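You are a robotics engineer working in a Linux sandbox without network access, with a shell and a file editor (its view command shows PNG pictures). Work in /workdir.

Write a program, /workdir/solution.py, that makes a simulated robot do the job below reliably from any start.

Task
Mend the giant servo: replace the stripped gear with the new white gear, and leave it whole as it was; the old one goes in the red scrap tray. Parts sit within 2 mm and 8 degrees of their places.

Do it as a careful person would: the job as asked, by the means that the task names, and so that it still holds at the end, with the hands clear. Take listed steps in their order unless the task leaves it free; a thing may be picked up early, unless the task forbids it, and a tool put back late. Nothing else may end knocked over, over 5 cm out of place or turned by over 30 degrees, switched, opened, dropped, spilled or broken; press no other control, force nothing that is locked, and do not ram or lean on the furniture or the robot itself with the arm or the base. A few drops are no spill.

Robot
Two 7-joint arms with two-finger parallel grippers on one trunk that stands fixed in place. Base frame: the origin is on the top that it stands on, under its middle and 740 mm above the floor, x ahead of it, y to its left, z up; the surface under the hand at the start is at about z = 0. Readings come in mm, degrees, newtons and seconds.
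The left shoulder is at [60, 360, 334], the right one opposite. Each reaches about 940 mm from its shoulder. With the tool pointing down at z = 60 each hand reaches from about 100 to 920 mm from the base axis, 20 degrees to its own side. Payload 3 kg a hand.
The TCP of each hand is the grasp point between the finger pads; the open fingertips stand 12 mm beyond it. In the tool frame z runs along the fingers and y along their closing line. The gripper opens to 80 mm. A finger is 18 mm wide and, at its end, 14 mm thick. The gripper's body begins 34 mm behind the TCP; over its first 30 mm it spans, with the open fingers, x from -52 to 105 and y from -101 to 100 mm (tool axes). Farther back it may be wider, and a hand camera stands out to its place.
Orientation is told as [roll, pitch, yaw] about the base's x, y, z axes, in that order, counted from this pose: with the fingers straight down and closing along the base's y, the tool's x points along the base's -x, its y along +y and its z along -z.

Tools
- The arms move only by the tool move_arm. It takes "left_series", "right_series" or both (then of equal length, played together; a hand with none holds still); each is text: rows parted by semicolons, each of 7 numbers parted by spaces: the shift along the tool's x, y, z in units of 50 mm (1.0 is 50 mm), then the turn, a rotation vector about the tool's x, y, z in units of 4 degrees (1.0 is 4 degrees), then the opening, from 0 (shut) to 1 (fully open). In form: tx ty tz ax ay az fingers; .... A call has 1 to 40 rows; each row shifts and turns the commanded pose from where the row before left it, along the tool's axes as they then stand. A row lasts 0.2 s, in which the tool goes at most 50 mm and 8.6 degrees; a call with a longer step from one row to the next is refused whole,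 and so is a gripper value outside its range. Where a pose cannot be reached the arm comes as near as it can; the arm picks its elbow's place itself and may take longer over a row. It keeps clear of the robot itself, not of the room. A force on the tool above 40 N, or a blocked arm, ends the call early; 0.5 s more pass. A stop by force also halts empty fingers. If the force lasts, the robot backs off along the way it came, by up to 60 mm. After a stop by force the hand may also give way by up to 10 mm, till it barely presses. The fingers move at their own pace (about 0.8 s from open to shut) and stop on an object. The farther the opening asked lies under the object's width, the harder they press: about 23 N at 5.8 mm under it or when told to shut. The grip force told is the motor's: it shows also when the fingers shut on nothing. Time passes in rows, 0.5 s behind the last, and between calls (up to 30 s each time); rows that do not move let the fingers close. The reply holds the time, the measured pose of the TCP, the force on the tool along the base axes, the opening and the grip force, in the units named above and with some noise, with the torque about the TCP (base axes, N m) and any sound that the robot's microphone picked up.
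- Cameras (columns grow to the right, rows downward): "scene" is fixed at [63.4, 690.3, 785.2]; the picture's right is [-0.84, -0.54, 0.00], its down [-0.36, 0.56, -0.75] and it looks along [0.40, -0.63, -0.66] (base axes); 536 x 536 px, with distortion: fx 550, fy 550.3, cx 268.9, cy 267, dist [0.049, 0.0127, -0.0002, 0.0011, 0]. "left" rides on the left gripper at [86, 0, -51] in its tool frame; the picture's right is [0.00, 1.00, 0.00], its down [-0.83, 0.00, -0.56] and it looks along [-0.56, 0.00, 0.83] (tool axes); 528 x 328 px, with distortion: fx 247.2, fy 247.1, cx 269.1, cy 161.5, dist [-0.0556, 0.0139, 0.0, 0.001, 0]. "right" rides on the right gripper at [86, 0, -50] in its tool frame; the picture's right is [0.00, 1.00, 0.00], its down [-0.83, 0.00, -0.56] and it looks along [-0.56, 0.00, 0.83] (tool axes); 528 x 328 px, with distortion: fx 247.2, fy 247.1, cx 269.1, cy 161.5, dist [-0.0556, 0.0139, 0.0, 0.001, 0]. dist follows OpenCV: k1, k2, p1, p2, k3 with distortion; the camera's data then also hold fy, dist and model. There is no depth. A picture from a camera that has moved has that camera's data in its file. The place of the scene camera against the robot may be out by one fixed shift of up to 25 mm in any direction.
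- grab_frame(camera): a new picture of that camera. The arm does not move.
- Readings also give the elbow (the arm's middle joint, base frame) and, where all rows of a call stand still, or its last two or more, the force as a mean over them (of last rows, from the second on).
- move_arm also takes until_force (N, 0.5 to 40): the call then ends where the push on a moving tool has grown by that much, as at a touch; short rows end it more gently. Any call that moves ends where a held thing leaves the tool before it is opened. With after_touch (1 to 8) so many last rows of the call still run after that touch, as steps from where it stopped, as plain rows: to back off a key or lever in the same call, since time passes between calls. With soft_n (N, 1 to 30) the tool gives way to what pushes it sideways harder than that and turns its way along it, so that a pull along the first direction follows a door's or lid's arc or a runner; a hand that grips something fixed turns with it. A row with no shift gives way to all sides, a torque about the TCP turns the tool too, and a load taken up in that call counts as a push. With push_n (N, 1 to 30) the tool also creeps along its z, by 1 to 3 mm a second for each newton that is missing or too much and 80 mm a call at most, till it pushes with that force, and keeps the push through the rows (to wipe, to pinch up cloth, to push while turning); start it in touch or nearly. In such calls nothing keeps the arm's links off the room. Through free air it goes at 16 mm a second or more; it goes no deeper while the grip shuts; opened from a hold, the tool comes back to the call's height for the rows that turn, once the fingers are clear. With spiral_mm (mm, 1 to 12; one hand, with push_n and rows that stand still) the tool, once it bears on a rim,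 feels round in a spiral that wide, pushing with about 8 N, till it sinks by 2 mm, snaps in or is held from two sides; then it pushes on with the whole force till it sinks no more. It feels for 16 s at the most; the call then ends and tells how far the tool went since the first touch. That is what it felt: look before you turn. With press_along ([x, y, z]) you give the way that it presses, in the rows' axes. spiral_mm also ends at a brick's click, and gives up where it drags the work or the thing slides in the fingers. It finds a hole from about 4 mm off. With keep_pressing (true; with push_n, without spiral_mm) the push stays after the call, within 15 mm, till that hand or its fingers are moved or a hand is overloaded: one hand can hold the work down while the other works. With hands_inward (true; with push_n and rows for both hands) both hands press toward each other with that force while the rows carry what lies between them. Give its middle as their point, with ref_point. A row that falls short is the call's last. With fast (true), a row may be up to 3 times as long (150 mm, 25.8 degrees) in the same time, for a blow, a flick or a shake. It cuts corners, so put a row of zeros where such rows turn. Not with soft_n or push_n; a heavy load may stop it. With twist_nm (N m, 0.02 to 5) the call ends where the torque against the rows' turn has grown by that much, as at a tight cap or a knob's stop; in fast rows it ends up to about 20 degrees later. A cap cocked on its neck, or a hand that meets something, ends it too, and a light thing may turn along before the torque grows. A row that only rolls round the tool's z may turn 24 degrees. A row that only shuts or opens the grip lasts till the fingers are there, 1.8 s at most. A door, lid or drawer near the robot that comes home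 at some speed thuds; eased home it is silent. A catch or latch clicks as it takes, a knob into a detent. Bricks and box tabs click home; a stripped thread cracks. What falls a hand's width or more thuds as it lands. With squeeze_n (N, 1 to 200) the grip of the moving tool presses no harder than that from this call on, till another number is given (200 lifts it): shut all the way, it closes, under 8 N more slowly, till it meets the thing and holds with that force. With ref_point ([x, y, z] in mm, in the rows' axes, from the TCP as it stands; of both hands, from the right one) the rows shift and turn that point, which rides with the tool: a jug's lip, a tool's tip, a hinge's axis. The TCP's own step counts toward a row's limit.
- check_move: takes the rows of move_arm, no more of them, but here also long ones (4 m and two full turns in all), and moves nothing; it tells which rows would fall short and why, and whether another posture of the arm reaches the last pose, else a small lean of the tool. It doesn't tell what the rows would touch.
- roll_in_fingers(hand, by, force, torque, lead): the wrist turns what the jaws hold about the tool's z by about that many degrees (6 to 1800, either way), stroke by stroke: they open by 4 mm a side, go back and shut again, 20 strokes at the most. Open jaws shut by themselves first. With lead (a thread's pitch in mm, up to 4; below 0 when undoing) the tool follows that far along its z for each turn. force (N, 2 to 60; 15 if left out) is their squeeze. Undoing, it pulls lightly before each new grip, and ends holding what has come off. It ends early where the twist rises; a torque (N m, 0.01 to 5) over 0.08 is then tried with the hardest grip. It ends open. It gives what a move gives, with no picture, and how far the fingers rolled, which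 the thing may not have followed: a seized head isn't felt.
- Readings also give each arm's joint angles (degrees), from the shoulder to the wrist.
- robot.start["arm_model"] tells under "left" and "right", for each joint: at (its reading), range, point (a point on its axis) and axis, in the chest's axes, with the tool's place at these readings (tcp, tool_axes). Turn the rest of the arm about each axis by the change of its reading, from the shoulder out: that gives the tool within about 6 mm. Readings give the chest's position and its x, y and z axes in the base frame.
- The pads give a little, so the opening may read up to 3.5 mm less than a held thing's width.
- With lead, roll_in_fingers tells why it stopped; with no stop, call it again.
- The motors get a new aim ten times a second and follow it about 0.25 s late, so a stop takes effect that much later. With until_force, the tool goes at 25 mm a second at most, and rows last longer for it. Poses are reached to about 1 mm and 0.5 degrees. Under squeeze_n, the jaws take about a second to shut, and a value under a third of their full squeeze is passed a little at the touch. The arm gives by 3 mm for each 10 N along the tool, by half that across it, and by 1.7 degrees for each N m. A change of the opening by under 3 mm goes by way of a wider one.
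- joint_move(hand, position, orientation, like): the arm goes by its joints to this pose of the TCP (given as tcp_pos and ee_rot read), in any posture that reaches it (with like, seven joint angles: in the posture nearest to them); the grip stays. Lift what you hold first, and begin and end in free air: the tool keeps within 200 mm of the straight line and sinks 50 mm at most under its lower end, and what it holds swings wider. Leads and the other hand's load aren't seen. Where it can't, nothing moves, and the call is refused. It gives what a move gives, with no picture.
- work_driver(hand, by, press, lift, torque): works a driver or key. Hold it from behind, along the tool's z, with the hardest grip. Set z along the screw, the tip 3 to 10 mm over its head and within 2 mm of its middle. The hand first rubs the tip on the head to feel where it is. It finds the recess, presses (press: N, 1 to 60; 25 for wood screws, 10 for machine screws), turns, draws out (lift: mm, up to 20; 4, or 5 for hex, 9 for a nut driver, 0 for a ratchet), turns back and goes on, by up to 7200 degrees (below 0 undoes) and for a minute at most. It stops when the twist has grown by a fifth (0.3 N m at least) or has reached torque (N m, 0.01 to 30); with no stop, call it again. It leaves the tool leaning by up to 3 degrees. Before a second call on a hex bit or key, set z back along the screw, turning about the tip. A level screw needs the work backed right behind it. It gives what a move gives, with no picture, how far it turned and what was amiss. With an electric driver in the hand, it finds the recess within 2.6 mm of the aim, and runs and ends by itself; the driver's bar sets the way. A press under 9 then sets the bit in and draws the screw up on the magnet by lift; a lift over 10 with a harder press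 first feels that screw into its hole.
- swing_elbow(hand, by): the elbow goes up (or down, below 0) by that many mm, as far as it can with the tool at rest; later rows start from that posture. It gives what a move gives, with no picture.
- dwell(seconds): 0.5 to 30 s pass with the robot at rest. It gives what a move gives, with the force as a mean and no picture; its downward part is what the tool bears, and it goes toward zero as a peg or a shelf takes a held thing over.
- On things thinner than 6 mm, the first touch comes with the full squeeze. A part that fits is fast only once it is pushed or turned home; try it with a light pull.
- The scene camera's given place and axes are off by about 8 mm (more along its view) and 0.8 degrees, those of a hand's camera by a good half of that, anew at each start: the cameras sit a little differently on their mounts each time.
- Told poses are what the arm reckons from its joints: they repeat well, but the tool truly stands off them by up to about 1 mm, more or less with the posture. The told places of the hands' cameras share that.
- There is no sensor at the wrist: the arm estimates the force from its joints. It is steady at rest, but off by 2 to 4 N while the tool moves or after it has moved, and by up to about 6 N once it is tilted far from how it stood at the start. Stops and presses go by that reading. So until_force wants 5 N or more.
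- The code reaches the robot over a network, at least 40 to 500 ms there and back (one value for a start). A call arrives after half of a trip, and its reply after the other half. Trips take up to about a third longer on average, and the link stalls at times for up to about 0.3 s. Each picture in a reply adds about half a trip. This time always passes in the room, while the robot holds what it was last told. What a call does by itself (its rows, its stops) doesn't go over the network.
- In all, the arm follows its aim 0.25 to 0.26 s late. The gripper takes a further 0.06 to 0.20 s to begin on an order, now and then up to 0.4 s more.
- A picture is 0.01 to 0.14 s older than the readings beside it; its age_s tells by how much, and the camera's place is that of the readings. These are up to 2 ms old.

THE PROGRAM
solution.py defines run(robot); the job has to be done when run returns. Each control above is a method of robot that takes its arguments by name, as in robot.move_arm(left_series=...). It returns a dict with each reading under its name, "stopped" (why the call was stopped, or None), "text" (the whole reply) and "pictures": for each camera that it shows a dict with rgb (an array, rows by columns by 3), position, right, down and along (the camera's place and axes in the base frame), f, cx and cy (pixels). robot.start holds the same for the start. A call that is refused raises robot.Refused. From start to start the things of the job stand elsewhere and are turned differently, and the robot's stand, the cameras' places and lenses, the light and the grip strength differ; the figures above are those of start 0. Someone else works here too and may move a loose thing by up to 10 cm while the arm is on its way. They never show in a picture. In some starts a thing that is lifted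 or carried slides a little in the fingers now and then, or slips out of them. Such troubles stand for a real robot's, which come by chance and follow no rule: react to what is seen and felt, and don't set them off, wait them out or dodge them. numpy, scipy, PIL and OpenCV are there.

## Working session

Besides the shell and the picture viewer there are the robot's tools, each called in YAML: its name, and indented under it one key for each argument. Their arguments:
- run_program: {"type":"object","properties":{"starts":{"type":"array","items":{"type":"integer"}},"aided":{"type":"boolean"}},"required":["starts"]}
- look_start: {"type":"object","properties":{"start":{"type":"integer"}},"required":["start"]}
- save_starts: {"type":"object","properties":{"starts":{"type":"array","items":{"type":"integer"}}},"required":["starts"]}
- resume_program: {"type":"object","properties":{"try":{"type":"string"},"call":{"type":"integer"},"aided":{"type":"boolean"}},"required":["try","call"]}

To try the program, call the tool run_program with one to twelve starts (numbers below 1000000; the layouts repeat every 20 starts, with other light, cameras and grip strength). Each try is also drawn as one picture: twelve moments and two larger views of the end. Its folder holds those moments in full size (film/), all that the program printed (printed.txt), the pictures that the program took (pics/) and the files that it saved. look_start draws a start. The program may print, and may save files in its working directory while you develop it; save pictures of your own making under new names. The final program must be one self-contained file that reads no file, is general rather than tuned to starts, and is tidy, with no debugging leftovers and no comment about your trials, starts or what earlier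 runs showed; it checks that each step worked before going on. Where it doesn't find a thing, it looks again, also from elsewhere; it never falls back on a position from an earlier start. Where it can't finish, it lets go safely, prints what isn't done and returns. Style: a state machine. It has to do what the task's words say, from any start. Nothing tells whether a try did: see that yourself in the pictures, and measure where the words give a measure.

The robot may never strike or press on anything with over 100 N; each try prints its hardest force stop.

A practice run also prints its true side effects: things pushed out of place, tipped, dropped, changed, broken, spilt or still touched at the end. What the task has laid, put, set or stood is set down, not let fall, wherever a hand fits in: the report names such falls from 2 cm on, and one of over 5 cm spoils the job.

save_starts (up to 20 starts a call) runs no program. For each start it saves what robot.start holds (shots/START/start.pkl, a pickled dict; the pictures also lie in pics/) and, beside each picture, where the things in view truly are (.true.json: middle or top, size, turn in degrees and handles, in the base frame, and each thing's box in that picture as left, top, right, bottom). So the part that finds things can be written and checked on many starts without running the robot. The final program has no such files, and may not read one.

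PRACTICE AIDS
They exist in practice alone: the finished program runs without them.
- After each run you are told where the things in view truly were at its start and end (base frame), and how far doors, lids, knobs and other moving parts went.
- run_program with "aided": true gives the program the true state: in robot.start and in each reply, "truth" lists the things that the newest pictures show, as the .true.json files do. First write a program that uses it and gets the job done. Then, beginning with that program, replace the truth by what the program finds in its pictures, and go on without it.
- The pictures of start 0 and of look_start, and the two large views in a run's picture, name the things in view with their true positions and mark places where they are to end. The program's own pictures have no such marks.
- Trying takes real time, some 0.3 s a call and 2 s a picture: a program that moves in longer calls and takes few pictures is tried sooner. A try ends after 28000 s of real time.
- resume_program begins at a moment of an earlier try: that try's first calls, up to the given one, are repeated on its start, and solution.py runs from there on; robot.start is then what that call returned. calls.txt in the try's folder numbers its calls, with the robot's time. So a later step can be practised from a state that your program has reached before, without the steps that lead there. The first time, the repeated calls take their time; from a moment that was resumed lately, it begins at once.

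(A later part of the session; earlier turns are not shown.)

```bash
cd /workdir; cat src/50_job.py
```

```text
# ---------------------------------------------------------------- what stands where

class Bench:
    """What is known of the things on the board, and the ways to learn more of them from a picture."""

    def __init__(self):
        self.board = None
        self.servo = Thing("servo", SERVO)
        self.tray = Thing("scrap tray", TRAY)
        self.parts = self.stripped, self.white, _, _, self.cover, self.arm = servo_parts()
        self.stack = [part for part in self.parts if part is not self.white]
        self.mount = Pose()

    def others(self, *left_out):
        return [(thing.model, thing.pose) for thing in (self.servo, self.tray, *self.parts)
                if thing.pose is not None and thing not in left_out]

    def terrain(self, *left_out):
        return Terrain(self.board.p, [(BOARD, self.board)] + self.others(*left_out))

    def seat_of(self, part):
        return self.servo.pose * part.seat

    def is_in_tray(self, part):
        x, y, z = self.tray.pose.inv()(part.pose(part.model.centre))
        return abs(x) < 32 and abs(y) < 42 and z < TRAY.height

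    def move_servo(self, pose):
        self.servo.pose = pose
        for part in self.stack:
            part.lies_at(self.seat_of(part), SEATED)

    def calibrate(self, views, with_arm):
        """Fit the camera's seat on its mount together with the shut servo; returns the poorest agreement."""
        def arrange(x):
            mount, servo = self.mount.nudged(x[:6]), self.servo.pose.nudged([x[6], x[7], 0, 0, 0, x[8]])
            arm = servo * self.arm.seat.nudged([x[9], x[10], 0, 0, 0, x[11]])
            sights = [(view.mounted(mount), SHUT_SERVO, servo, [(ARM, arm)] * with_arm) for view in views]
            return sights + [(view, ARM, arm, []) for view in views] * with_arm

        x = fit_edges(arrange, (4, 4, 4, 0.6, 0.6, 0.6, 4, 4, 3, 0.3, 0.3, 4), WIDE)
        agreement = min(view.agreement(*rest) for view, *rest in arrange(x))
        self.mount = self.mount.nudged(x[:6])
        self.arm.seat = self.arm.seat.nudged([0, 0, 0, 0, 0, x[11]])
        self.move_servo(self.servo.pose.nudged([x[6], x[7], 0, 0, 0, x[8]]))
        return agreement

    def find_arm(self, view):
        """The arm tells which end of the servo is which; returns whether it was seen."""
        matches = []
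        for servo in (self.servo.pose, self.servo.pose * Pose(R=about_z(180))):
            places = (servo * self.arm.seat)(lattice(-2, 2, -2, 2, 0, 2))
            guesses = [(servo.R @ about_z(yaw), places) for yaw in range(-90, 90, 6)]
            matches.append((*best_match(view, ARM, guesses, LYING, []), servo))
        pose, agreement, servo = max(matches, key=lambda match: match[1])
        if agreement > SEEN:
            self.arm.seat = Pose(self.arm.seat.p, about_z(pose.yaw - servo.yaw))
            self.move_servo(servo)
        return agreement > SEEN

    def track_servo(self, view):
        """Follow the servo, which slides when it is pushed; returns whether it was seen."""
        for reaches in (FINE, WIDE):
            pose, agreement = refine([view], SERVO, self.servo.pose, PUSHED, self.others(self.servo), reaches)
            if agreement > SEEN:
                self.move_servo(pose)
                return True
        return False

    def sight(self, thing, view):
        """Improve the thing's pose with one more picture; returns whether it shows the thing there."""
        others = self.others(thing)
        reaches = WIDE if thing.doubt is ASKEW and len(thing.views) == 1 else COARSE
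        pose, _ = refine(thing.views[-3:] + [view], thing.model, thing.pose, thing.doubt, others, reaches)
        pose, agreement = refine([view], thing.model, pose, np.multiply(thing.doubt, (1, 1, 0.01, 0.01, 0.01, 1)), others)
        if agreement > SEEN:
            thing.pose = pose
            thing.views.append(view)
        return agreement > SEEN

    def parking_spots(self, part):
        """Free spots on the board, handy and well within reach, each with its cost."""
        spots = self.board(lattice(-140, 100, -400, 400, 0, 20))
        from_servo = np.linalg.norm(spots[:, :2] - self.servo.pose.p[:2], axis=1)
        room = self.terrain(part).room(spots) - part.model.radius
        costs = (from_servo / 120 + np.maximum(0, 180 - from_servo) / 25 + np.maximum(0, 110 - spare_reach(spots)) / 12
                 + np.maximum(0, 40 - room) / 8 + np.maximum(0, spots[:, 0] - self.board.p[0] - 40) / 30)
        return [(costs[k], spots[k]) for k in np.argsort(costs) if room[k] > 10][:25]

    def guesses(self, thing, middle, span):
        """The poses in which the thing might rest around the middle."""
        places = lattice(-span, span, -span, span, 0, 2.5) + middle
        terrain = self.terrain(thing, *self.parts)
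        places[:, 2] = np.min([terrain.height(places + step) for step in lattice(-3, 3, -3, 3, 0, 6)], axis=0)
        places = places[places[:, 2] < BOARD_TOP + 20]
        heading = self.board.yaw if thing.pose is None else thing.pose.yaw
        yaws = [0] if thing.is_round else range(-90, 90, 8)
        guesses = [(about_z(heading + yaw), places) for yaw in yaws]
        if isinstance(thing, Part):
            seat = self.seat_of(thing)
            shaft = np.vstack([seat(lattice(-2, 2, -2, 2, z, 2)) for z in np.arange(0, thing.entry - thing.seat.p[2] + 2, 1.5)])
            guesses += [(about_z(heading + yaw), shaft) for yaw in yaws]
        return guesses

    def find(self, thing, view, middle, span):
        """Search the picture for the thing around the middle; returns whether it was found."""
        pose, agreement = best_match(view, thing.model, self.guesses(thing, middle, span), LYING, self.others(thing))
        if agreement < FOUND:
            return False
        flipped = pose * Pose(R=about_z(180))
        if view.agreement(thing.model, flipped, self.others(thing)) > agreement + 0.03:
            pose = flipped
        thing.lies_at(pose, ASKEW if isinstance(thing, Part) else LYING)
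        thing.views.append(view)
        if thing is self.servo:
            self.move_servo(pose)
        return True

    def watch(self, view, things):
        """Notice which of the loose things in plain view are no longer where they were."""
        for thing in things:
            inside, others = thing.pose(thing.model.inside), self.others(thing)
            if norm(thing.pose.p - view.camera.p) < 280 and view.shows(inside, others).mean() > 0.8:
                if refine([view], thing.model, thing.pose, LYING, others)[1] < SEEN:
                    self.find(thing, view, thing.pose.p, 120)


# ---------------------------------------------------------------- the job

class State(Enum):
    FIND_SERVO = auto()
    CALIBRATE = auto()
    SURVEY = auto()
    CHOOSE_STEP = auto()
    SEARCH = auto()
    APPROACH = auto()
    GRASP = auto()
    LIFT = auto()
    PARK = auto()
    SCRAP = auto()
    SEAT = auto()
    PRESS = auto()
    CHECK = auto()
    INSPECT = auto()
    RECOVER = auto()
    GIVE_UP = auto()
    DONE = auto()


class Mender:
    """The state machine: each state is the method of its name and returns the state that follows."""

    PATIENCE = 70  # states that one step may take
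    REST = (300, -650, 400)
    LOOKOUTS = (((390, 330, 390), -90), ((390, 0, 390), -90), ((480, 150, 390), -180), ((390, -150, 390), -230))
    # Shifts (across and along the servo) and turns that are tried in order when a part does not go home.
    SEAT_OFFSETS = ((0, 0, 0), (0, 0, 0), (0, 1.2, 0), (0, -1.2, 0), (1.2, 0, 0), (-1.2, 0, 0), (0, 0, 1.5), (0, 0, -1.5),
                    (0, 2.4, 0), (0, -2.4, 0))

    def __init__(self, robot):
        self.hand, self.idle_hand = Hand(robot, "left"), Hand(robot, "right")
        self.eye = self.hand.pose.inv() * View(robot.start["pictures"]["left"], self.hand.pose, 0).told
        self.troubles = (Setback, robot.Refused)
        self.bench = Bench()
        self.part = None
        self.grip = None
        self.hold = None
        self.destination = None
        self.placed_by = None
        self.pressed = False
        self.scrapped = False
        self.to_come_off = {self.bench.stripped}
        self.inspections = 0
        self.effort = 0

    def run(self):
        state = State.FIND_SERVO
        while state is not State.DONE:
            self.effort += 1
            if self.effort > self.PATIENCE:
                state = State.GIVE_UP
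            try:
                state = getattr(self, state.name.lower())()
            except self.troubles as trouble:
                print(f"{state.name}: {trouble}")
                state = State.RECOVER

    # ---- seeing and moving

    @property
    def work_yaw(self):
        """The tool's yaw at which the fingers close across the servo and the wrist is farthest from its limits."""
        return wrap(self.bench.servo.pose.yaw + 20, 180) - 110

    def viewpoint(self, target, distance, yaw):
        rotation = pointing(yaw)
        return Pose(target - rotation @ self.eye([0, 0, distance]), rotation)

    def look(self):
        bench = self.bench
        view = self.hand.look().mounted(bench.mount)
        if self.hold is not None:
            self.check_hold(view)
        loose = [part for part in bench.parts if part not in (*bench.stack, self.part, bench.stripped)]
        bench.watch(view, [thing for thing in (bench.tray, *loose) if thing.pose is not None])
        return view

    def look_at_servo(self):
        view = self.look()
        if not self.bench.track_servo(view):
            self.seek(self.bench.servo, self.bench.servo.pose.p)
            raise Setback("the servo was not where it had been")
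        return view

    def way_to(self, goal, terrain=None, opening=None):
        points = [BODY_POINTS, finger_points(self.hand.opening), finger_points(opening or self.hand.opening)]
        if self.hold is None:
            return route(self.hand.pose, goal, terrain or self.bench.terrain(), np.vstack(points), 15)
        points.append(self.hold(self.part.underside))
        return route(self.hand.pose, goal, terrain or self.bench.terrain(self.part), np.vstack(points), self.part.headroom)

    def travel(self, goal, opening=None):
        self.hand.follow(self.way_to(goal, opening=opening), opening=opening)

    def try_travel(self, goal, opening=None):
        if not self.hand.can_follow(self.way_to(goal, opening=opening)):
            return False
        self.travel(goal, opening)
        return True

    def tightness(self, tool, terrain):
        """0 where the open hand has room to spare at this pose, 1 where it just fits, None where it does not."""
        fingers = tool(np.vstack([finger_points(self.part.opening), finger_points(self.part.opening - 8)]))
        for tightness, (finger_margin, body_margin) in enumerate(((5, 14), (2, 6))):
            if terrain.overlap(fingers, finger_margin) < -0.8 and terrain.overlap(tool(BODY_POINTS), body_margin) < -4:
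                return tightness
        return None

    def awkwardness(self, tool):
        lean = math.degrees(math.acos(min(1.0, -tool.R[2, 2])))
        return abs(wrist_yaw(tool) - self.work_yaw) / 40 + lean / 6

    def best_tool_pose(self, options, terrain):
        """Of the options (cost, tool pose), the cheapest at which the hand fits and which the arm reaches."""
        rated = [(cost, self.tightness(tool, terrain), tool) for cost, tool in options]
        fitting = [(cost + 1.5 * tightness, tool) for cost, tightness, tool in rated if tightness is not None]
        missed = []
        for _, tool in sorted(fitting, key=lambda option: option[0]):
            if any(norm(tool.p - other.p) < 25 and norm(turn_vector(tool.R.T @ other.R)) < 19 for other in missed):
                continue
            if self.hand.can_follow(self.way_to(tool, terrain)):
                return tool
            missed.append(tool)
        return None

    def holding(self):
        return abs(self.hand.opening - self.part.width) < 4

    def check_hold(self, view):
        """Measure how the part sits in the fingers, where it may have slid down, swung or twisted."""
        part, tool = self.part, view.tool
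        if not self.holding():
            raise Setback(f"the {part.name} has left the fingers")
        expected = tool * self.hold
        pose, agreement = refine([view], part.model, expected, HELD, [], pivot=tool.p)
        slides = np.outer(np.arange(-4, part.headroom - 5, 0.7), [0, 0, -1])
        swung = [expected.nudged([0, 0, 0, *(angle * tool.R[:, 1])], tool.p) for angle in range(-24, 25, 4)]
        if not part.is_round:
            swung += [expected * Pose(R=about_z(angle)) for angle in range(-21, 22, 3)]
        slid, better = best_match(view, part.model, [(guess.R, guess.p + slides) for guess in swung], HELD, [], 3)
        if better > max(SEEN, agreement + 0.08):
            print(f"the {part.name} has shifted in the fingers")
            pose, agreement = slid, better
        part.pose = pose if agreement > SEEN else expected
        self.hold = tool.inv() * part.pose

    def lower_onto(self, height):
        """Set the held part down by touch on a surface at about that height."""
        end = self.hand.aim.raised(height - self.part.model.lowest(self.hand.aim * self.hold))
        left = self.hand.feel_down(end, (3, 4), (-5, 1))
        if not self.holding():
            raise Setback(f"the {self.part.name} has left the fingers")
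        if abs(left) > 3.5:
            raise Setback(f"the {self.part.name} did not come to rest where it should")

    def let_go(self, state, sink=0.0):
        self.part.lies_at(self.hand.pose * self.hold, SET_DOWN)
        self.hold, self.placed_by = None, state
        self.pressed = False
        self.hand.set_fingers(self.part.opening, sink)
        return State.CHECK

    def seek(self, thing, middle):
        """Look for the thing around the middle from several sides, then all over the board; returns the view."""
        spots = [(middle, 220, yaw) for yaw in (0, -70, 70, -140)]
        spots += [(self.bench.board([0, y, 0]), 300, yaw) for yaw in (0, -90) for y in (-130, -330, 130, 330)]
        for target, distance, yaw in spots:
            if self.try_travel(self.viewpoint(target, distance, self.work_yaw + yaw)):
                view = self.look()
                if self.bench.find(thing, view, target, 0.75 * distance):
                    return view
        raise Setback(f"the {thing.name} is nowhere to be seen")

    # ---- the states

    def find_servo(self):
        for hand in (self.idle_hand, self.hand):
            hand.follow([hand.pose.at_height(max(hand.pose.p[2], self.REST[2]))])
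        self.idle_hand.follow([Pose(self.REST, self.idle_hand.pose.R)])
        for position, yaw in self.LOOKOUTS:
            start, goal = self.hand.pose, Pose(position, pointing(yaw))
            self.hand.follow([blend(start, goal, 0.5), goal], opening=80)
            view = self.hand.look()
            places = lattice(150, 650, -500, 500, BOARD_TOP, 5)
            guesses = [(about_z(yaw), places) for yaw in range(-90, 90, 10)]
            pose, agreement = best_match(view, SHUT_SERVO, guesses, (5, 5, 0.01, 0.01, 0.01, 6), [])
            if agreement > SEEN:
                self.bench.servo.pose = pose
                self.bench.servo.views = [view]
                return State.CALIBRATE
        raise Setback("the servo is nowhere to be seen")

    def calibrate(self):
        bench = self.bench
        views = bench.servo.views
        for yaw in (0, 55, -55):
            goal = self.viewpoint(bench.servo.pose([0, 0, 85]), 175, self.work_yaw + yaw)
            self.hand.follow([goal], opening=80)
            views.append(self.hand.look())
            if yaw == 0 and not (bench.calibrate(views, False) > 0.3 and bench.find_arm(views[-1])):
                raise Setback("this is not the shut servo")
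        if bench.calibrate(views, True) < 0.3:
            raise Setback("the pictures of the servo do not agree")
        bench.board = bench.servo.pose
        return State.SURVEY

    def survey(self):
        bench = self.bench
        middle = bench.board([0, -150, 0])
        self.travel(self.viewpoint(middle, 260, self.work_yaw))
        view = self.look()
        for thing in (bench.tray, bench.white):
            if thing.pose is None and not bench.find(thing, view, middle, 200):
                self.seek(thing, middle)
        return State.CHOOSE_STEP

    def choose_step(self):
        bench = self.bench
        self.effort = 0
        self.to_come_off &= set(bench.stack)
        missing = [part for part in bench.parts if part is not bench.stripped and part not in bench.stack]
        if self.to_come_off or not self.scrapped:
            self.part = bench.stack[-1] if self.to_come_off else bench.stripped
            self.destination = State.SCRAP if self.part is bench.stripped else State.PARK
        elif missing:
            self.part, self.destination = missing[0], State.SEAT
        else:
            self.part, self.destination = bench.stripped, State.INSPECT
            return State.INSPECT
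        return State.APPROACH

    def search(self):
        part = self.part
        self.seek(part, part.pose.p * [1, 1, 0] + [0, 0, BOARD_TOP + 20])
        return State.APPROACH

    def choose_grip(self):
        part, bench = self.part, self.bench
        terrain = bench.terrain(part)
        azimuths = range(-180, 180, 15) if part.is_round else (-90, 90)
        grips = [part.grip(azimuth, lean) for azimuth in azimuths for lean in (0, 10, -10, 20, -20, 30, -30)]
        tool = self.best_tool_pose([(self.awkwardness(part.pose * grip), part.pose * grip) for grip in grips], terrain)
        if tool is None:
            raise Setback(f"there is no room to grip the {part.name}")
        self.grip = part.pose.inv() * tool

    def ready_pose(self):
        """The grip's pose raised so that the fingertips are just over the part, or over the shafts."""
        part, servo = self.part, self.bench.servo.pose
        tool = part.pose * self.grip
        top = part.model.highest(part.pose)
        if norm(part.pose.p[:2] - servo.p[:2]) < 40:
            top = max(top, servo.p[2] + TALL_TIP)
        return tool.raised(top + 8 - tool(finger_points(part.opening))[:, 2].min())

    def approach(self):
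        part, bench = self.part, self.bench
        self.choose_grip()
        if part in bench.stack:
            self.travel(self.ready_pose(), part.opening)
            return State.GRASP if bench.sight(part, self.look_at_servo()) else State.SEARCH
        ready = self.ready_pose()
        overhead = Pose(ready.p + [0, 0, 45] - 45 * ready.R[:, 0] * [1, 1, 0], pointing(ready.yaw))
        sides = [self.viewpoint(part.pose.p, 160, ready.yaw + yaw) for yaw in (-60, 60)]
        for choices in ([overhead, ready.raised(45)], sides)[:2 if part.doubt is ASKEW else 1]:
            if any(self.try_travel(goal, part.opening) for goal in choices) and not bench.sight(part, self.look()):
                return State.SEARCH
        if part.doubt is ASKEW:
            if part.pose.tilt < 3:
                part.pose, part.doubt = Pose(part.pose.p, about_z(part.pose.yaw)), LYING
            self.choose_grip()
        self.travel(self.ready_pose(), part.opening)
        return State.GRASP if bench.sight(part, self.look()) else State.SEARCH

    def grasp(self):
        part, hand = self.part, self.hand
        tool = part.pose * self.grip
        hand.settle(tool.at_height(hand.pose.p[2]), 1.2)
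        if hand.feel_down(tool, (10, 4), (0, 2)) > 2:
            raise Setback(f"the fingers met something above the {part.name}")
        hand.settle(tool, 0.8)
        hand.set_fingers(0)
        if not self.holding():
            raise Setback(f"the fingers missed the {part.name}")
        self.hold = hand.pose.inv() * part.pose
        self.hold.p[1] = 0.0
        if part in self.bench.stack:
            self.bench.stack.remove(part)
        return State.LIFT

    def lift(self):
        self.hand.follow(self.way_to(self.hand.pose.raised(5))[:1], 10)
        self.look()
        return self.destination

    def park(self):
        part, bench = self.part, self.bench
        heading = bench.seat_of(part).yaw
        options = []
        for cost, spot in bench.parking_spots(part):
            for yaw in (0, 45, -45, 90, -90):
                tool = Pose(spot, about_z(heading + yaw)) * self.hold.inv()
                options.append((cost + abs(yaw) / 30 + self.awkwardness(tool), tool))
        tool = self.best_tool_pose(options, bench.terrain(part))
        if tool is None:
            raise Setback(f"there is no room to put the {part.name} down")
        self.travel(tool.raised(part.headroom + 12))
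        self.look()
        if bench.terrain(part).room((tool * self.hold).p) < part.model.radius + 5:
            raise Setback("something has come into the way")
        self.lower_onto(BOARD_TOP)
        return self.let_go(State.PARK)

    def place_in_tray(self):
        tray = self.bench.tray
        options = []
        for spot in lattice(-14, 14, -24, 24, TRAY_FLOOR, 14):
            for yaw in range(-180, 180, 20):
                level = Pose(tray.pose(spot), about_z(self.part.pose.yaw + yaw)) * self.hold.inv()
                for lean in (0, 10, -10):
                    tool = level.nudged([0, 0, 0.26 * abs(lean), *(lean * level.R[:, 1])], tray.pose(spot))
                    options.append((norm(spot[:2]) / 10 + self.awkwardness(tool), tool))
        tool = self.best_tool_pose(options, self.bench.terrain(self.part))
        if tool is None:
            raise Setback("there is no room for the hand in the tray")
        return tool

    def scrap(self):
        tray = self.bench.tray
        tray.views = []
        tool = self.place_in_tray()
        in_tray = tray.pose.inv() * tool
        for height in (90, TRAY.height + 4):
            self.travel((tray.pose * in_tray).raised(height))
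            if not self.bench.sight(tray, self.look()):
                self.seek(tray, tray.pose.p)
                raise Setback("the tray has been moved")
        if norm((tray.pose * in_tray).p[:2] - self.hand.pose.p[:2]) > 4:
            raise Setback("the tray has been moved")
        self.lower_onto(tray.pose.p[2] + TRAY_FLOOR)
        return self.let_go(State.SCRAP)

    def seat(self):
        part, bench, hand = self.part, self.bench, self.hand
        seat = bench.seat_of(part)
        options = []
        for spin in range(-180, 180, 15) if part.is_round else (0,):
            tool = seat * Pose(R=about_z(spin)) * self.hold.inv()
            options.append((self.awkwardness(tool) + (6 if spin else 0), tool))
        tool = self.best_tool_pose(options, bench.terrain(part))
        if tool is None:
            return State.PARK
        spin = Pose(R=seat.R.T @ (tool * self.hold).R)
        depth = part.entry - part.seat.p[2]
        hand.heard_snap = False
        self.travel(tool.raised(TALL_TIP - part.seat.p[2] + part.headroom))
        for across, along, twist in self.SEAT_OFFSETS:
            self.look_at_servo()
            offset = Pose([across, along, 0]).nudged([0, 0, 0, 0, 0, twist], np.array([0, TALL_SHAFT - part.seat.p[1], 0]))
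            tool = bench.seat_of(part) * offset * spin * self.hold.inv()
            hand.settle(tool.raised(TALL_TIP - part.seat.p[2] + 4), 0.5)
            left = hand.feel_down(tool, (depth + 2, 3), (depth - 4, 1), (min(6, depth - 4), 2.5), (-3, 1))
            if not self.holding():
                raise Setback(f"the {part.name} has left the fingers")
            if part.is_round and left < 1.3:
                return self.let_go(State.SEAT)
            if not part.is_round and left < 2.3:
                return self.let_go(State.SEAT, sink=1.5)  # the least upward tug would undo the catch
            print(f"the {part.name} stops {left:.1f} mm above its seat")
            hand.follow([tool.raised(TALL_TIP - part.seat.p[2] + 6)], 8)
        self.effort += 15
        return State.PARK

    def press(self):
        """Push the cover or the arm home with the shut fingertips."""
        part = self.part
        tool = Pose(self.bench.seat_of(part)([0, -4, part.model.height + FINGER_LENGTH]), pointing(self.work_yaw))
        self.pressed = True
        self.hand.follow([tool.raised(20)], 15, opening=0)
        self.hand.feel_down(tool, (5, 3), (-4, 1))
        self.hand.press_home()
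        return State.CHECK

    def is_seated(self, part, view, slack=1.2):
        seat = self.bench.seat_of(part)
        pose, agreement = refine([view], part.model, seat, (0.2, 0.2, 2, 1, 1, 4), self.bench.others(part))
        return (agreement > SEEN and norm(pose.p - seat.p) < slack and pose.tilt < 3
                and (part.is_round or abs(wrap(pose.yaw - seat.yaw)) < 4))

    def check(self):
        part, bench = self.part, self.bench
        self.hand.follow(self.way_to(self.hand.pose.raised(5))[:1], 20, part.opening)
        if self.placed_by is State.SEAT:
            loose = not (part.is_round or self.hand.heard_snap)
            to_press = loose and not self.pressed
            if not self.is_seated(part, self.look_at_servo(), 2.5 if to_press else 1.2):
                raise Setback(f"the {part.name} does not sit right")
            if to_press:
                return State.PRESS
            if loose and self.effort < self.PATIENCE / 3:
                raise Setback(f"the {part.name} was not heard to snap home")
            bench.stack.append(part)
            bench.move_servo(bench.servo.pose)
        else:
            view = self.look()
            if not (bench.sight(part, view) or bench.find(part, view, part.pose.p, 15)):
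                raise Setback(f"the {part.name} does not lie where it was put")
        part.views = []
        if self.placed_by is not self.destination:
            return State.APPROACH
        if part is bench.stripped:
            self.scrapped = bench.is_in_tray(part)
        return State.CHOOSE_STEP

    def inspect(self):
        bench = self.bench
        view = self.seek(bench.tray, bench.tray.pose.p)
        if not bench.find(bench.stripped, view, bench.tray.pose.p, 50):
            self.seek(bench.stripped, bench.tray.pose.p)
        self.scrapped = bench.is_in_tray(bench.stripped)
        self.travel(self.viewpoint(bench.servo.pose([0, 0, 85]), 175, self.work_yaw), 80)
        view = self.look_at_servo()
        self.to_come_off = {part for part in (bench.cover, bench.arm) if not self.is_seated(part, view)}
        if self.to_come_off or not self.scrapped:
            self.inspections += 1
            return State.CHOOSE_STEP if self.inspections < 3 else State.GIVE_UP
        self.hand.follow([self.hand.pose.raised(80)])
        print("the servo is mended")
        return State.DONE

    def recover(self):
        hand, bench = self.hand, self.bench
        if self.part is None:
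            return State.FIND_SERVO if bench.board is None else State.SURVEY
        if self.hold is not None and self.holding():
            return State.LIFT
        if self.hold is not None:
            self.part.lies_at(hand.pose * self.hold, ASKEW)
            self.hold = None
        hand.set_fingers(max(hand.opening, self.part.opening))
        if self.destination is State.INSPECT:
            return State.INSPECT
        return State.APPROACH if self.part in bench.stack else State.SEARCH

    def give_up(self):
        hand, bench = self.hand, self.bench
        if self.hold is not None and self.holding():
            with suppress(*self.troubles):
                self.park()
        with suppress(*self.troubles):
            if self.hold is not None and self.holding():
                hand.feel_down(hand.aim.at_height(BOARD_TOP + FINGER_LENGTH), (0, 1.5))
                hand.set_fingers(self.part.opening)
            hand.follow([hand.pose.at_height(max(hand.pose.p[2], 250))], 20)
        if not self.scrapped:
            print("not done: the stripped gear is not in the scrap tray")
        for part in bench.parts:
            if part is not bench.stripped and (part not in bench.stack or part in self.to_come_off):
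                print(f"not done: the {part.name} is not in its place")
        return State.DONE


def run(robot):
    Mender(robot).run()
```

```bash
cd /workdir; cat dev/wrap.py dev/drop.py; ls runs/024_start41; cat runs/024_start41/printed.txt | head -60
```

```text
# ======== dev wrapper (not part of the final program)
import pickle, time, builtins, traceback
_run = run
class _Proxy:
    def __init__(s, robot):
        s.robot=robot; s.start=robot.start; s.Refused=robot.Refused; s.f=open('log.txt','w'); s.n=0; s.truth={}; s.t=0; s.np=0
        s.note(robot.start)
    def note(s,r):
        for t in r.get('truth') or []:
            if 'centre' in t: s.truth[t['name']]=t
    def P(s,*a): builtins.print(*a,file=s.f,flush=True)
    def __getattr__(s,name):
        def call(**kw):
            r=getattr(s.robot,name)(**kw); s.n+=1; s.note(r)
            if name=='check_move':
                if 'every row' not in r['text']: s.P('   #%d check:'%s.n,r['text'][:150])
                return r
            s.t=r.get('time',s.t)
            if 'left_tcp_pos' in r: s.last={k:v for k,v in r.items() if k.startswith('left_')}
            ex=[l[:170] for l in r['text'].split('\n') if not l.startswith(('time','left_','right_','chest','left joints','right joints','stopped in','stops so far'))]
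            if name=='move_arm':
                k=list(kw)[0]; side=k.split('_')[0]
                s.P('   #%d t%.1f'%(s.n,s.t),side[0],'%dr'%(kw[k].count(';')+1),'U' if 'until_force' in kw else 'P' if 'push_n' in kw else ' ',r[side+'_tcp_pos'],r[side+'_ee_rot'],'F',r[side+'_ft_force'],'op',r[side+'_opening'],'gf',r[side+'_grasp_force'],('STOP '+r['stopped'][:60]) if r['stopped'] else '',ex or '')
            if name=='grab_frame':
                pickle.dump(dict(reply={**s.last,**r},state=_snapshot()),open('v%03d.pkl'%s.n,'wb')); s.P('   #%d picture'%s.n)
            return r
        return call
_M=[None]
def _snapshot():
    m=_M[0]; b=m.bench; f=lambda p: None if p is None else (p.p,p.R)
    return dict(mount=f(b.mount),board=f(b.board),hold=f(m.hold),part=m.part and m.part.name,stack=[p.name for p in b.stack],poses={t.name:f(t.pose) for t in (b.servo,b.tray,*b.parts)})
_NAMES={'servo':'clamped giant servo','servo arm':'red servo arm','scrap tray':'red scrap tray'}
def run(robot):
    global print, refine
    px=_Proxy(robot); m=_M[0]=Mender(px)
    def print(*a): px.P('!!',*a)
    def err(t):
        T=px.truth.get(_NAMES.get(t.name,t.name))
        if T is None or t.pose is None: return ''
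        c=t.pose(t.model.centre*[0,0,1])
        return '%s at %s yaw %.1f tilt %.1f | true %s z%s yaw %s tilt %s'%(t.name,np.round([c[0],c[1],t.model.lowest(t.pose)],1),t.pose.yaw,t.pose.tilt,T['centre'][:2],T['foot_top_z'][0],T['yaw']+90,T['tilt'])
    def traced(name,f):
        def g():
            px.P('==',name,m.part.name if m.part else '','t%.0f cpu%.0f'%(px.t,time.process_time()))
            try: return f()
            finally:
                if m.part and name not in('choose_step',): px.P('   ->',err(m.part),'hold',np.round(m.hold.p,2) if m.hold else '', 'servo',np.round(m.bench.servo.pose.p[:2],2),round(m.bench.servo.pose.yaw,2))
                if name=='calibrate': px.P('   mount',np.round(m.bench.mount.p,2),np.round(turn_vector(m.bench.mount.R),2),err(m.bench.servo))
                if name=='survey': px.P('   ',err(m.bench.tray),err(m.bench.white))
        return g
    for st in State:
        if st is not State.DONE: setattr(m,st.name.lower(),traced(st.name.lower(),getattr(m,st.name.lower())))
    _ag=View.agreement; names={id(v):k for k,v in globals().items() if isinstance(v,Model)}; line=[]
    def ag(self,model,pose,others):
        a=_ag(self,model,pose,others); line.append('%s %.2f'%(names.get(id(model),'?')[:5].lower(),a)); return a
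    View.agreement=ag; _P=px.P
    def P(*a):
        if line: _P('      ag:',', '.join(line)); line.clear()
        _P(*a)
    px.P=P
    try: m.run()
    except Exception: px.P('!! CRASH',traceback.format_exc()); builtins.print('CRASH',traceback.format_exc()[-400:])
    px.P('== end t%.0f'%px.t)

# ======== dev: injected drops (practice of the recovery only)
import os,re
_seed=int(re.search(r'start(\d+)',os.getcwd()).group(1)) if re.search(r'start(\d+)',os.getcwd()) else int.from_bytes(os.urandom(2),'little')
_rng=np.random.default_rng(_seed); _count={}
_follow=Hand.follow
def follow(self,poses,stride=40,opening=None):
    m=_M[0]
    if self.side=='left' and m.hold is not None and m.holding() and len(poses)>4 and _count.get(m.part.name,0)<DROPS_PER_PART and _rng.random()<DROP_RATE and (m.hand.pose*m.hold).tilt<20:
        _count[m.part.name]=_count.get(m.part.name,0)+1
        rows=self.rows([(p,stride) for p in poses]); k=int(_rng.integers(0,min(len(rows)-1,14)))
        wide='%.4f'%((self.opening+8)/80)
        rows=rows[:k]+[r.rsplit(' ',1)[0]+' '+wide for r in rows[k:k+3]]+['0 0 0 0 0 0 0']*3
        self.read(self.robot.move_arm(left_series=';'.join(rows))); self.aim=self.pose
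        print('DROP',m.part.name,'row',k,'foot',np.round((self.pose*m.hold).p-m.bench.servo.pose.p))
        _dropped[0]=True
        raise Setback('dropped')
    return _follow(self,poses,stride,opening)
Hand.follow=follow
_dropped=[False]; _search=Mender.search
def search(self):
    px=self.hand.robot; name=_NAMES.get(self.part.name,self.part.name)
    if _dropped[0] and COLLECT:
        _dropped[0]=False; mid=self.part.pose.p*[1,1,0]+[0,0,30]; px.truth.pop(name,None)
        for d,yaw in ((240,0),(170,-60),(170,50)):
            if self.try_travel(self.viewpoint(mid,d,-90+yaw)):
                self.hand.look()
                if name in px.truth: mid=np.array(px.truth[name]['centre'],float)
        T=px.truth.get(name); print('LANDED',T and (np.round(np.array(T['centre'])-self.bench.servo.pose.p),T['foot_top_z'],'tilt',T['tilt']))
        if T is None or T['tilt']>30:
            self.part.pose=Pose(mid*[1,1,0]+[0,0,12]); self.scrapped|=self.part is self.bench.stripped
            return State.CHOOSE_STEP if self.destination is not State.SEAT else State.DONE
    elif _dropped[0]: _dropped[0]=False; _fresh[0]=True
    try: return _search(self)
    finally:
        if _fresh[0]:
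            _fresh[0]=False; T=px.truth.get(name); print('LANDED',T and (np.round(np.array(T['centre'])-self.bench.servo.pose.p),'tilt',T['tilt']),'seen tilt %.0f'%self.part.pose.tilt)
_fresh=[False]
Mender.search=search
calls.txt
film
film.png
log.txt
pics
printed.txt
solution.py
v005.pkl
v007.pkl
v009.pkl
v011.pkl
v013.pkl
v016.pkl
v021.pkl
v024.pkl
v028.pkl
v031.pkl
v035.pkl
v041.pkl
v044.pkl
v047.pkl
v050.pkl
v054.pkl
v057.pkl
v060.pkl
v065.pkl
v068.pkl
v072.pkl
v075.pkl
v079.pkl
v085.pkl
v088.pkl
v091.pkl
v094.pkl
v098.pkl
v104.pkl
v107.pkl
v110.pkl
v113.pkl
v117.pkl
v123.pkl
v126.pkl
v129.pkl
v133.pkl
v136.pkl
v140.pkl
v143.pkl
v146.pkl
v150.pkl
v156.pkl
v159.pkl
v162.pkl
v165.pkl
v169.pkl
v172.pkl
v176.pkl
v179.pkl
v182.pkl
v186.pkl
v192.pkl
v195.pkl
v198.pkl
v201.pkl
v205.pkl
v208.pkl
v211.pkl
v215.pkl
v218.pkl
v224.pkl
v228.pkl
v231.pkl
v234.pkl
v237.pkl
v240.pkl
v243.pkl
v246.pkl
v250.pkl
v254.pkl
v258.pkl
v261.pkl
v264.pkl
v267.pkl
v270.pkl
v273.pkl
v276.pkl
v280.pkl
v284.pkl
v311.pkl
v314.pkl
v317.pkl
v320.pkl
v323.pkl
v326.pkl
v329.pkl
v333.pkl
v337.pkl
v340.pkl
v343.pkl
v346.pkl
v349.pkl
v352.pkl
v355.pkl
v359.pkl
v363.pkl
v369.pkl
v372.pkl
v375.pkl
v378.pkl
v381.pkl
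v384.pkl
v387.pkl
v391.pkl
v395.pkl
v399.pkl
v402.pkl
v405.pkl
v408.pkl
v411.pkl
v414.pkl
v417.pkl
v421.pkl
v425.pkl
```

```bash
cd /workdir; cat dev/ed.py dev/lg.sh dev/v.py dev/show.py; grep -n -i "stop" runs/024_start41/log.txt | head -20
```

```text
def sub(p,a,b,n=1):
    s=open(p).read(); assert s.count(a)>=1,(p,a); open(p,'w').write(s.replace(a,b) if n==0 else s.replace(a,b,n))
def between(p,a,b,new):
    s=open(p).read(); i=s.index(a); k=s.index(b,i); open(p,'w').write(s[:i]+new+s[k:])
h='/workdir/src/00_header.py'; g='/workdir/src/10_geometry.py'; o='/workdir/src/20_models.py'; vi='/workdir/src/30_vision.py'; m='/workdir/src/40_motion.py'; j='/workdir/src/50_job.py'
#!/bin/bash
# lg.sh run 'from pattern' nlines
awk -v p="$2" '$0~p{f=1} f' /workdir/runs/$1/log.txt | sed 's/ STOP stopped in row \([0-9]*\) (left hand): the force on the tool changed */ TOUCH\1 /; s/ servo \[[^]]*\] [-0-9.]*$//' | cut -c1-${W:-170} | head -${3:-30}
import sys,glob,pickle,math,time,os
def _load(*names):
    for n in names: exec(compile(open(n).read(),n,'exec'),globals())
_load(*sorted(glob.glob('/workdir/src/[0-9]*.py')))
MODELS={'servo':SERVO,'scrap tray':TRAY,'stripped gear':STRIPPED_GEAR,'white gear':WHITE_GEAR,'brass gear':BRASS_GEAR,'output gear':OUTPUT_GEAR,'gear cover':COVER,'servo arm':ARM}
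def loadview(path):
    d=pickle.load(open(path,'rb'))
    if 'reply' in d:
        r=d['reply']; pic=r['pictures']['left']
        v=View(pic,Pose(r['left_tcp_pos'],Rotation.from_euler('xyz',r['left_ee_rot'],degrees=True).as_matrix()@DOWN),r['left_opening']); v.truth=r.get('truth'); v.state=st=d['state']
        v.mounted(Pose(*st['mount'])); v.poses={k:Pose(*p) for k,p in st['poses'].items() if p is not None}
        v.hold=Pose(*st['hold']) if st['hold'] else None
        if v.hold: v.poses[st['part']]=v.tool*v.hold
    else:
        pic=d['pic']; v=View(pic,Pose(d['pos'],d['R']),d['opening']); v.truth=d.get('truth')
    v.rgb=pic['rgb']; v.name='/'.join(path.split('/')[-2:])[:-4]; return v
def others(v,*names): return [(MODELS[k],p) for k,p in v.poses.items() if k not in names]
def overlay(v,items,sc=3,crop=None,rot=True,gain=1):
    im=cv2.resize(np.clip(v.rgb[:,:,::-1]*float(gain),0,255).astype(np.uint8),None,fx=sc,fy=sc,interpolation=cv2.INTER_CUBIC); allp=[np.zeros((0,2))]
    for m,p,o in items:
        idx,px,nr=v.edges(m,p,o); allp.append(px)
        for q in px: cv2.circle(im,tuple(np.round(((q+0.5)*sc-0.5)*16).astype(int).tolist()),12,(0,255,0),-1,cv2.LINE_AA,4)
    c=np.vstack(allp)
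    if crop and len(c):
        c=((c.min(0)+c.max(0))/2*sc).astype(int); w,h=crop
        x0=int(np.clip(c[0]-w//2,0,max(0,im.shape[1]-w))); y0=int(np.clip(c[1]-h//2,0,max(0,im.shape[0]-h))); im=im[y0:y0+h,x0:x0+w]
    im=np.ascontiguousarray(im[::-1,::-1] if rot else im)
    cv2.putText(im,getattr(v,'name',''),(3,14),0,0.5,(0,255,255),1)
    return im
def tile(ims,cols,out='/tmp/m.png'):
    h=max(i.shape[0] for i in ims); w=max(i.shape[1] for i in ims)
    ims=[np.pad(i,((0,h-i.shape[0]),(0,w-i.shape[1]),(0,0))) for i in ims]
    while len(ims)%cols: ims.append(np.zeros_like(ims[0]))
    cv2.imwrite(out,np.vstack([np.hstack(ims[i:i+cols]) for i in range(0,len(ims),cols)]))
np.set_printoptions(precision=2,suppress=True,linewidth=170)
# show.py run cols scale n n n ...  : pictures with the believed poses (before that look) drawn on them
exec(open('/workdir/dev/v.py').read())
run,cols,sc=sys.argv[1],int(sys.argv[2]),float(sys.argv[3])
ims=[]
for n in sys.argv[4:]:
    raw=n.endswith('r'); v=loadview('/workdir/runs/%s/v%03d.pkl'%(run,int(n.rstrip('r'))))
    ims.append(overlay(v,[] if raw else [(MODELS[k],p,others(v,k)) for k,p in v.poses.items()],sc))
tile(ims,cols)
43:   #25 t39.7 l 15r U [347.7, -229.7, 26.1] [0.0, -0.2, -89.7] F [0.5, 0.4, 1.0] op 17.4 gf 25.1 STOP stopped in row 14 (left hand): the force on the tool changed 
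111:   #69 t93.2 l 18r U [386.0, 250.0, 38.0] [-0.1, 0.4, -90.0] F [0.0, 0.9, 1.5] op 39.6 gf 24.9 STOP stopped in row 15 (left hand): the force on the tool changed 
342:   #221 t263.9 l 28r U [307.6, 104.7, 100.0] [0.0, 10.0, -74.9] F [0.3, -0.1, 1.1] op 10.4 gf 25.3 STOP stopped in row 27 (left hand): the force on the tool changed 
422:   #286 t353.6 l 9r   [386.0, 324.1, 211.1] [1.0, 0.1, 179.3] F [0.4, 0.5, 0.0] op 24.4 gf 0.1 STOP stopped in row 7 (left hand): the arm was blocked; the comma ['the left forearm leant on something, up to 317 N', 'hardest press of base, trunk or arm so far: 306 N']
424:!! SEARCH: a move was stopped
429:   #289 t360.6 l 15r   [384.5, 308.6, 214.2] [5.3, -0.4, -178.4] F [0.6, -0.4, 0.9] op 24.4 gf 0.2 STOP stopped in row 3 (left hand): the arm was blocked (forearm o ['the left forearm leant on something, up to 426 N', 'hardest press of base, trunk or arm so far: 408 N']
431:!! SEARCH: a move was stopped
436:   #292 t366.4 l 15r   [383.5, 297.8, 217.1] [7.9, -0.5, -176.4] F [2.1, 0.0, -0.7] op 24.4 gf 0.1 STOP stopped in row 3 (left hand): the arm was blocked (forearm o ['the left forearm leant on something, up to 324 N', 'hardest press of base, trunk or arm so far: 408 N']
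438:!! SEARCH: a move was stopped
443:   #295 t371.0 l 15r   [383.3, 287.8, 219.7] [10.6, -0.7, -174.9] F [0.8, 1.4, -1.1] op 24.4 gf 0.0 STOP stopped in row 3 (left hand): the arm was blocked (forearm o ['the left forearm leant on something, up to 277 N', 'hardest press of base, trunk or arm so far: 408 N']
445:!! SEARCH: a move was stopped
450:   #298 t374.5 l 14r   [384.7, 283.5, 220.5] [12.1, -0.9, -173.5] F [0.4, 0.3, -2.0] op 24.4 gf 0.0 STOP stopped in row 3 (left hand): the arm was blocked (forearm o ['the left forearm leant on something, up to 181 N', 'hardest press of base, trunk or arm so far: 408 N']
452:!! SEARCH: a move was stopped
457:   #301 t378.2 l 14r   [382.5, 281.2, 221.5] [12.4, -0.6, -174.6] F [0.6, 0.2, -2.4] op 24.4 gf 0.0 STOP stopped in row 3 (left hand): the arm was blocked (forearm o ['the left forearm leant on something, up to 65 N', 'hardest press of base, trunk or arm so far: 408 N']
459:!! SEARCH: a move was stopped
464:   #304 t381.6 l 14r   [383.3, 279.3, 222.8] [12.9, -0.5, -174.4] F [-0.6, -1.1, -0.6] op 24.4 gf 0.0 STOP stopped in row 3 (left hand): the arm was blocked (forearm o ['the left forearm leant on something, up to 50 N', 'hardest press of base, trunk or arm so far: 408 N']
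466:!! SEARCH: a move was stopped
471:   #307 t383.9 l 14r   [383.7, 279.1, 222.3] [12.7, -0.6, -174.1] F [-0.9, -0.9, -0.2] op 24.4 gf 0.0 STOP stopped in row 3 (left hand): the arm was blocked; the comma ['the left forearm leant on something, up to 42 N', 'hardest press of base, trunk or arm so far: 408 N']
473:!! SEARCH: a move was stopped
537:   #365 t467.2 l 9r   [388.8, 296.0, 210.3] [1.1, 0.3, 179.8] F [1.0, -2.2, -1.5] op 24.4 gf 0.0 STOP stopped in row 6 (left hand): the arm was blocked (forearm o ['the left forearm leant on something, up to 174 N', 'hardest press of base, trunk or arm so far: 408 N']
```

```bash
cd /workdir; sed -n 385,436p runs/024_start41/log.txt | cut -c1-330; ls runs/024_start41/film; grep -n "^ *28[0-9]" runs/024_start41/calls.txt | cut -c1-300
```

```text
      ag: cover 0.75, brass 0.57, brass 0.00, brass 0.00, brass 0.00, brass 0.00, brass 0.57
   -> brass gear at [479.9 108.3  -0. ] yaw -0.0 tilt 0.0 | true [479.0, 113.0] z-2.0 yaw 25.0 tilt 173 hold  servo [307.25  89.77] 0.22
== approach brass gear t308 cpu13
   -> brass gear at [479.9 108.3  -0. ] yaw -0.0 tilt 0.0 | true [479.0, 113.0] z-2.0 yaw 25.0 tilt 173 hold  servo [307.25  89.77] 0.22
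!! APPROACH: there is no room to grip the brass gear
== recover brass gear t308 cpu13
   #255 t309.4 l 3r   [389.0, 220.2, 210.5] [-0.1, 0.2, -179.9] F [-0.6, -0.9, -1.3] op 24.4 gf 0.0  
   -> brass gear at [479.9 108.3  -0. ] yaw -0.0 tilt 0.0 | true [479.0, 113.0] z-2.0 yaw 25.0 tilt 173 hold  servo [307.25  89.77] 0.22
== search brass gear t309 cpu13
   #257 t313.1 l 15r   [480.4, 146.2, 163.3] [-0.1, -0.1, -89.7] F [1.0, -0.7, 1.4] op 24.4 gf 0.1  
   #258 picture
      ag: outpu 0.37, outpu 0.41, outpu 0.28, outpu 0.32, outpu 0.25, outpu 0.00, brass 0.45, brass 0.06, brass 0.11, brass 0.00
   #260 t317.1 l 15r   [515.3, 121.0, 164.3] [0.2, 0.1, -159.9] F [0.6, 0.1, 1.2] op 24.4 gf 0.0  
   #261 picture
      ag: brass 0.06
   #263 t322.4 l 22r   [444.6, 121.5, 164.9] [-0.1, 0.2, -19.6] F [1.8, -0.6, -0.7] op 24.4 gf 0.0  
   #264 picture
      ag: brass 0.47
   #266 t329.7 l 32r   [503.9, 79.0, 164.0] [-0.2, -0.2, 130.2] F [1.1, 0.5, 0.9] op 24.4 gf 0.1  
   #267 picture
      ag: brass 0.38, brass 0.27, brass 0.14, brass 0.22
   #269 t335.1 l 22r   [308.0, 43.0, 210.6] [0.2, -0.2, -89.6] F [1.6, -0.2, 0.3] op 24.4 gf 0.1  
   #270 picture
      ag: brass 0.45, brass 0.00, brass 0.00, brass 0.00, brass 0.00
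   #272 t338.7 l 9r   [308.1, -157.5, 210.0] [0.1, -0.1, -89.7] F [0.0, 1.7, -0.6] op 24.4 gf 0.1  
   #273 picture
   #275 t343.0 l 17r   [306.9, 302.2, 210.7] [-0.1, -0.1, -90.0] F [-0.1, -1.0, -0.8] op 24.4 gf 0.0  
   #276 picture
      ag: brass 0.52, brass 0.00, brass 0.22, brass 0.26, brass 0.00
   #277 check: left hand would fall short: row 3, 4, 5, 6, 7, 8 (row 3: the arm would meet the robot's body; short by 24.0 mm and 0.0 degrees; another posture of the
   #279 t346.8 l 14r   [390.1, -40.1, 209.7] [-0.4, -0.2, -179.7] F [0.0, 0.5, 0.6] op 24.4 gf 0.0  
   #280 picture
      ag: brass 0.29, brass 0.00, brass 0.00, brass 0.00, brass 0.00
   #281 check: left hand would fall short: row 4, 5, 6, 7, 8 (row 4: joint 1 at its end (1 is at the shoulder); short by 19.0 mm and 0.0 degrees; another posture of 
   #283 t350.0 l 11r   [389.2, 220.3, 210.3] [0.0, 0.0, -179.6] F [-0.1, -1.5, 0.1] op 24.4 gf 0.2  
   #284 picture
      ag: cover 0.77, brass 0.16, brass 0.00, brass 0.00, brass 0.00, brass 0.00
   #286 t353.6 l 9r   [386.0, 324.1, 211.1] [1.0, 0.1, 179.3] F [0.4, 0.5, 0.0] op 24.4 gf 0.1 STOP stopped in row 7 (left hand): the arm was blocked; the comma ['the left forearm leant on something, up to 317 N', 'hardest press of base, trunk or arm so far: 306 N']
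   -> brass gear at [479.9 108.3  -0. ] yaw -0.0 tilt 0.0 | true [479.0, 113.0] z-2.0 yaw 25.0 tilt 173 hold  servo [307.25  89.77] 0.22
!! SEARCH: a move was stopped
== recover brass gear t354 cpu14
   #287 t354.8 l 3r   [386.1, 323.6, 211.2] [1.1, 0.1, 179.0] F [0.8, 0.6, -0.4] op 24.4 gf 0.1  ['the left forearm leant on something, up to 270 N', 'hardest press of base, trunk or arm so far: 306 N']
   -> brass gear at [479.9 108.3  -0. ] yaw -0.0 tilt 0.0 | true [479.0, 113.0] z-2.0 yaw 25.0 tilt 173 hold  servo [307.25  89.77] 0.22
== search brass gear t355 cpu14
   #289 t360.6 l 15r   [384.5, 308.6, 214.2] [5.3, -0.4, -178.4] F [0.6, -0.4, 0.9] op 24.4 gf 0.2 STOP stopped in row 3 (left hand): the arm was blocked (forearm o ['the left forearm leant on something, up to 426 N', 'hardest press of base, trunk or arm so far: 408 N']
   -> brass gear at [479.9 108.3  -0. ] yaw -0.0 tilt 0.0 | true [479.0, 113.0] z-2.0 yaw 25.0 tilt 173 hold  servo [307.25  89.77] 0.22
!! SEARCH: a move was stopped
== recover brass gear t361 cpu14
   #290 t361.8 l 3r   [384.6, 308.6, 214.3] [5.3, -0.4, -178.4] F [0.3, -0.5, 0.7] op 24.4 gf 0.1  ['the left forearm leant on something, up to 213 N', 'hardest press of base, trunk or arm so far: 408 N']
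   -> brass gear at [479.9 108.3  -0. ] yaw -0.0 tilt 0.0 | true [479.0, 113.0] z-2.0 yaw 25.0 tilt 173 hold  servo [307.25  89.77] 0.22
== search brass gear t362 cpu14
   #292 t366.4 l 15r   [383.5, 297.8, 217.1] [7.9, -0.5, -176.4] F [2.1, 0.0, -0.7] op 24.4 gf 0.1 STOP stopped in row 3 (left hand): the arm was blocked (forearm o ['the left forearm leant on something, up to 324 N', 'hardest press of base, trunk or arm so far: 408 N']
00_0s.png
01_26s.png
02_51s.png
03_78s.png
04_105s.png
05_133s.png
06_182s.png
07_229s.png
08_287s.png
09_362s.png
10_453s.png
11_558s.png
280:280 346.9 s grab_frame
281:281 347.1 s check_move
282:282 347.2 s check_move
283:283 350.0 s move_arm
284:284 350.2 s grab_frame
285:285 350.4 s check_move
286:286 353.6 s move_arm
287:287 354.8 s move_arm
288:288 354.9 s check_move
289:289 360.6 s move_arm
```

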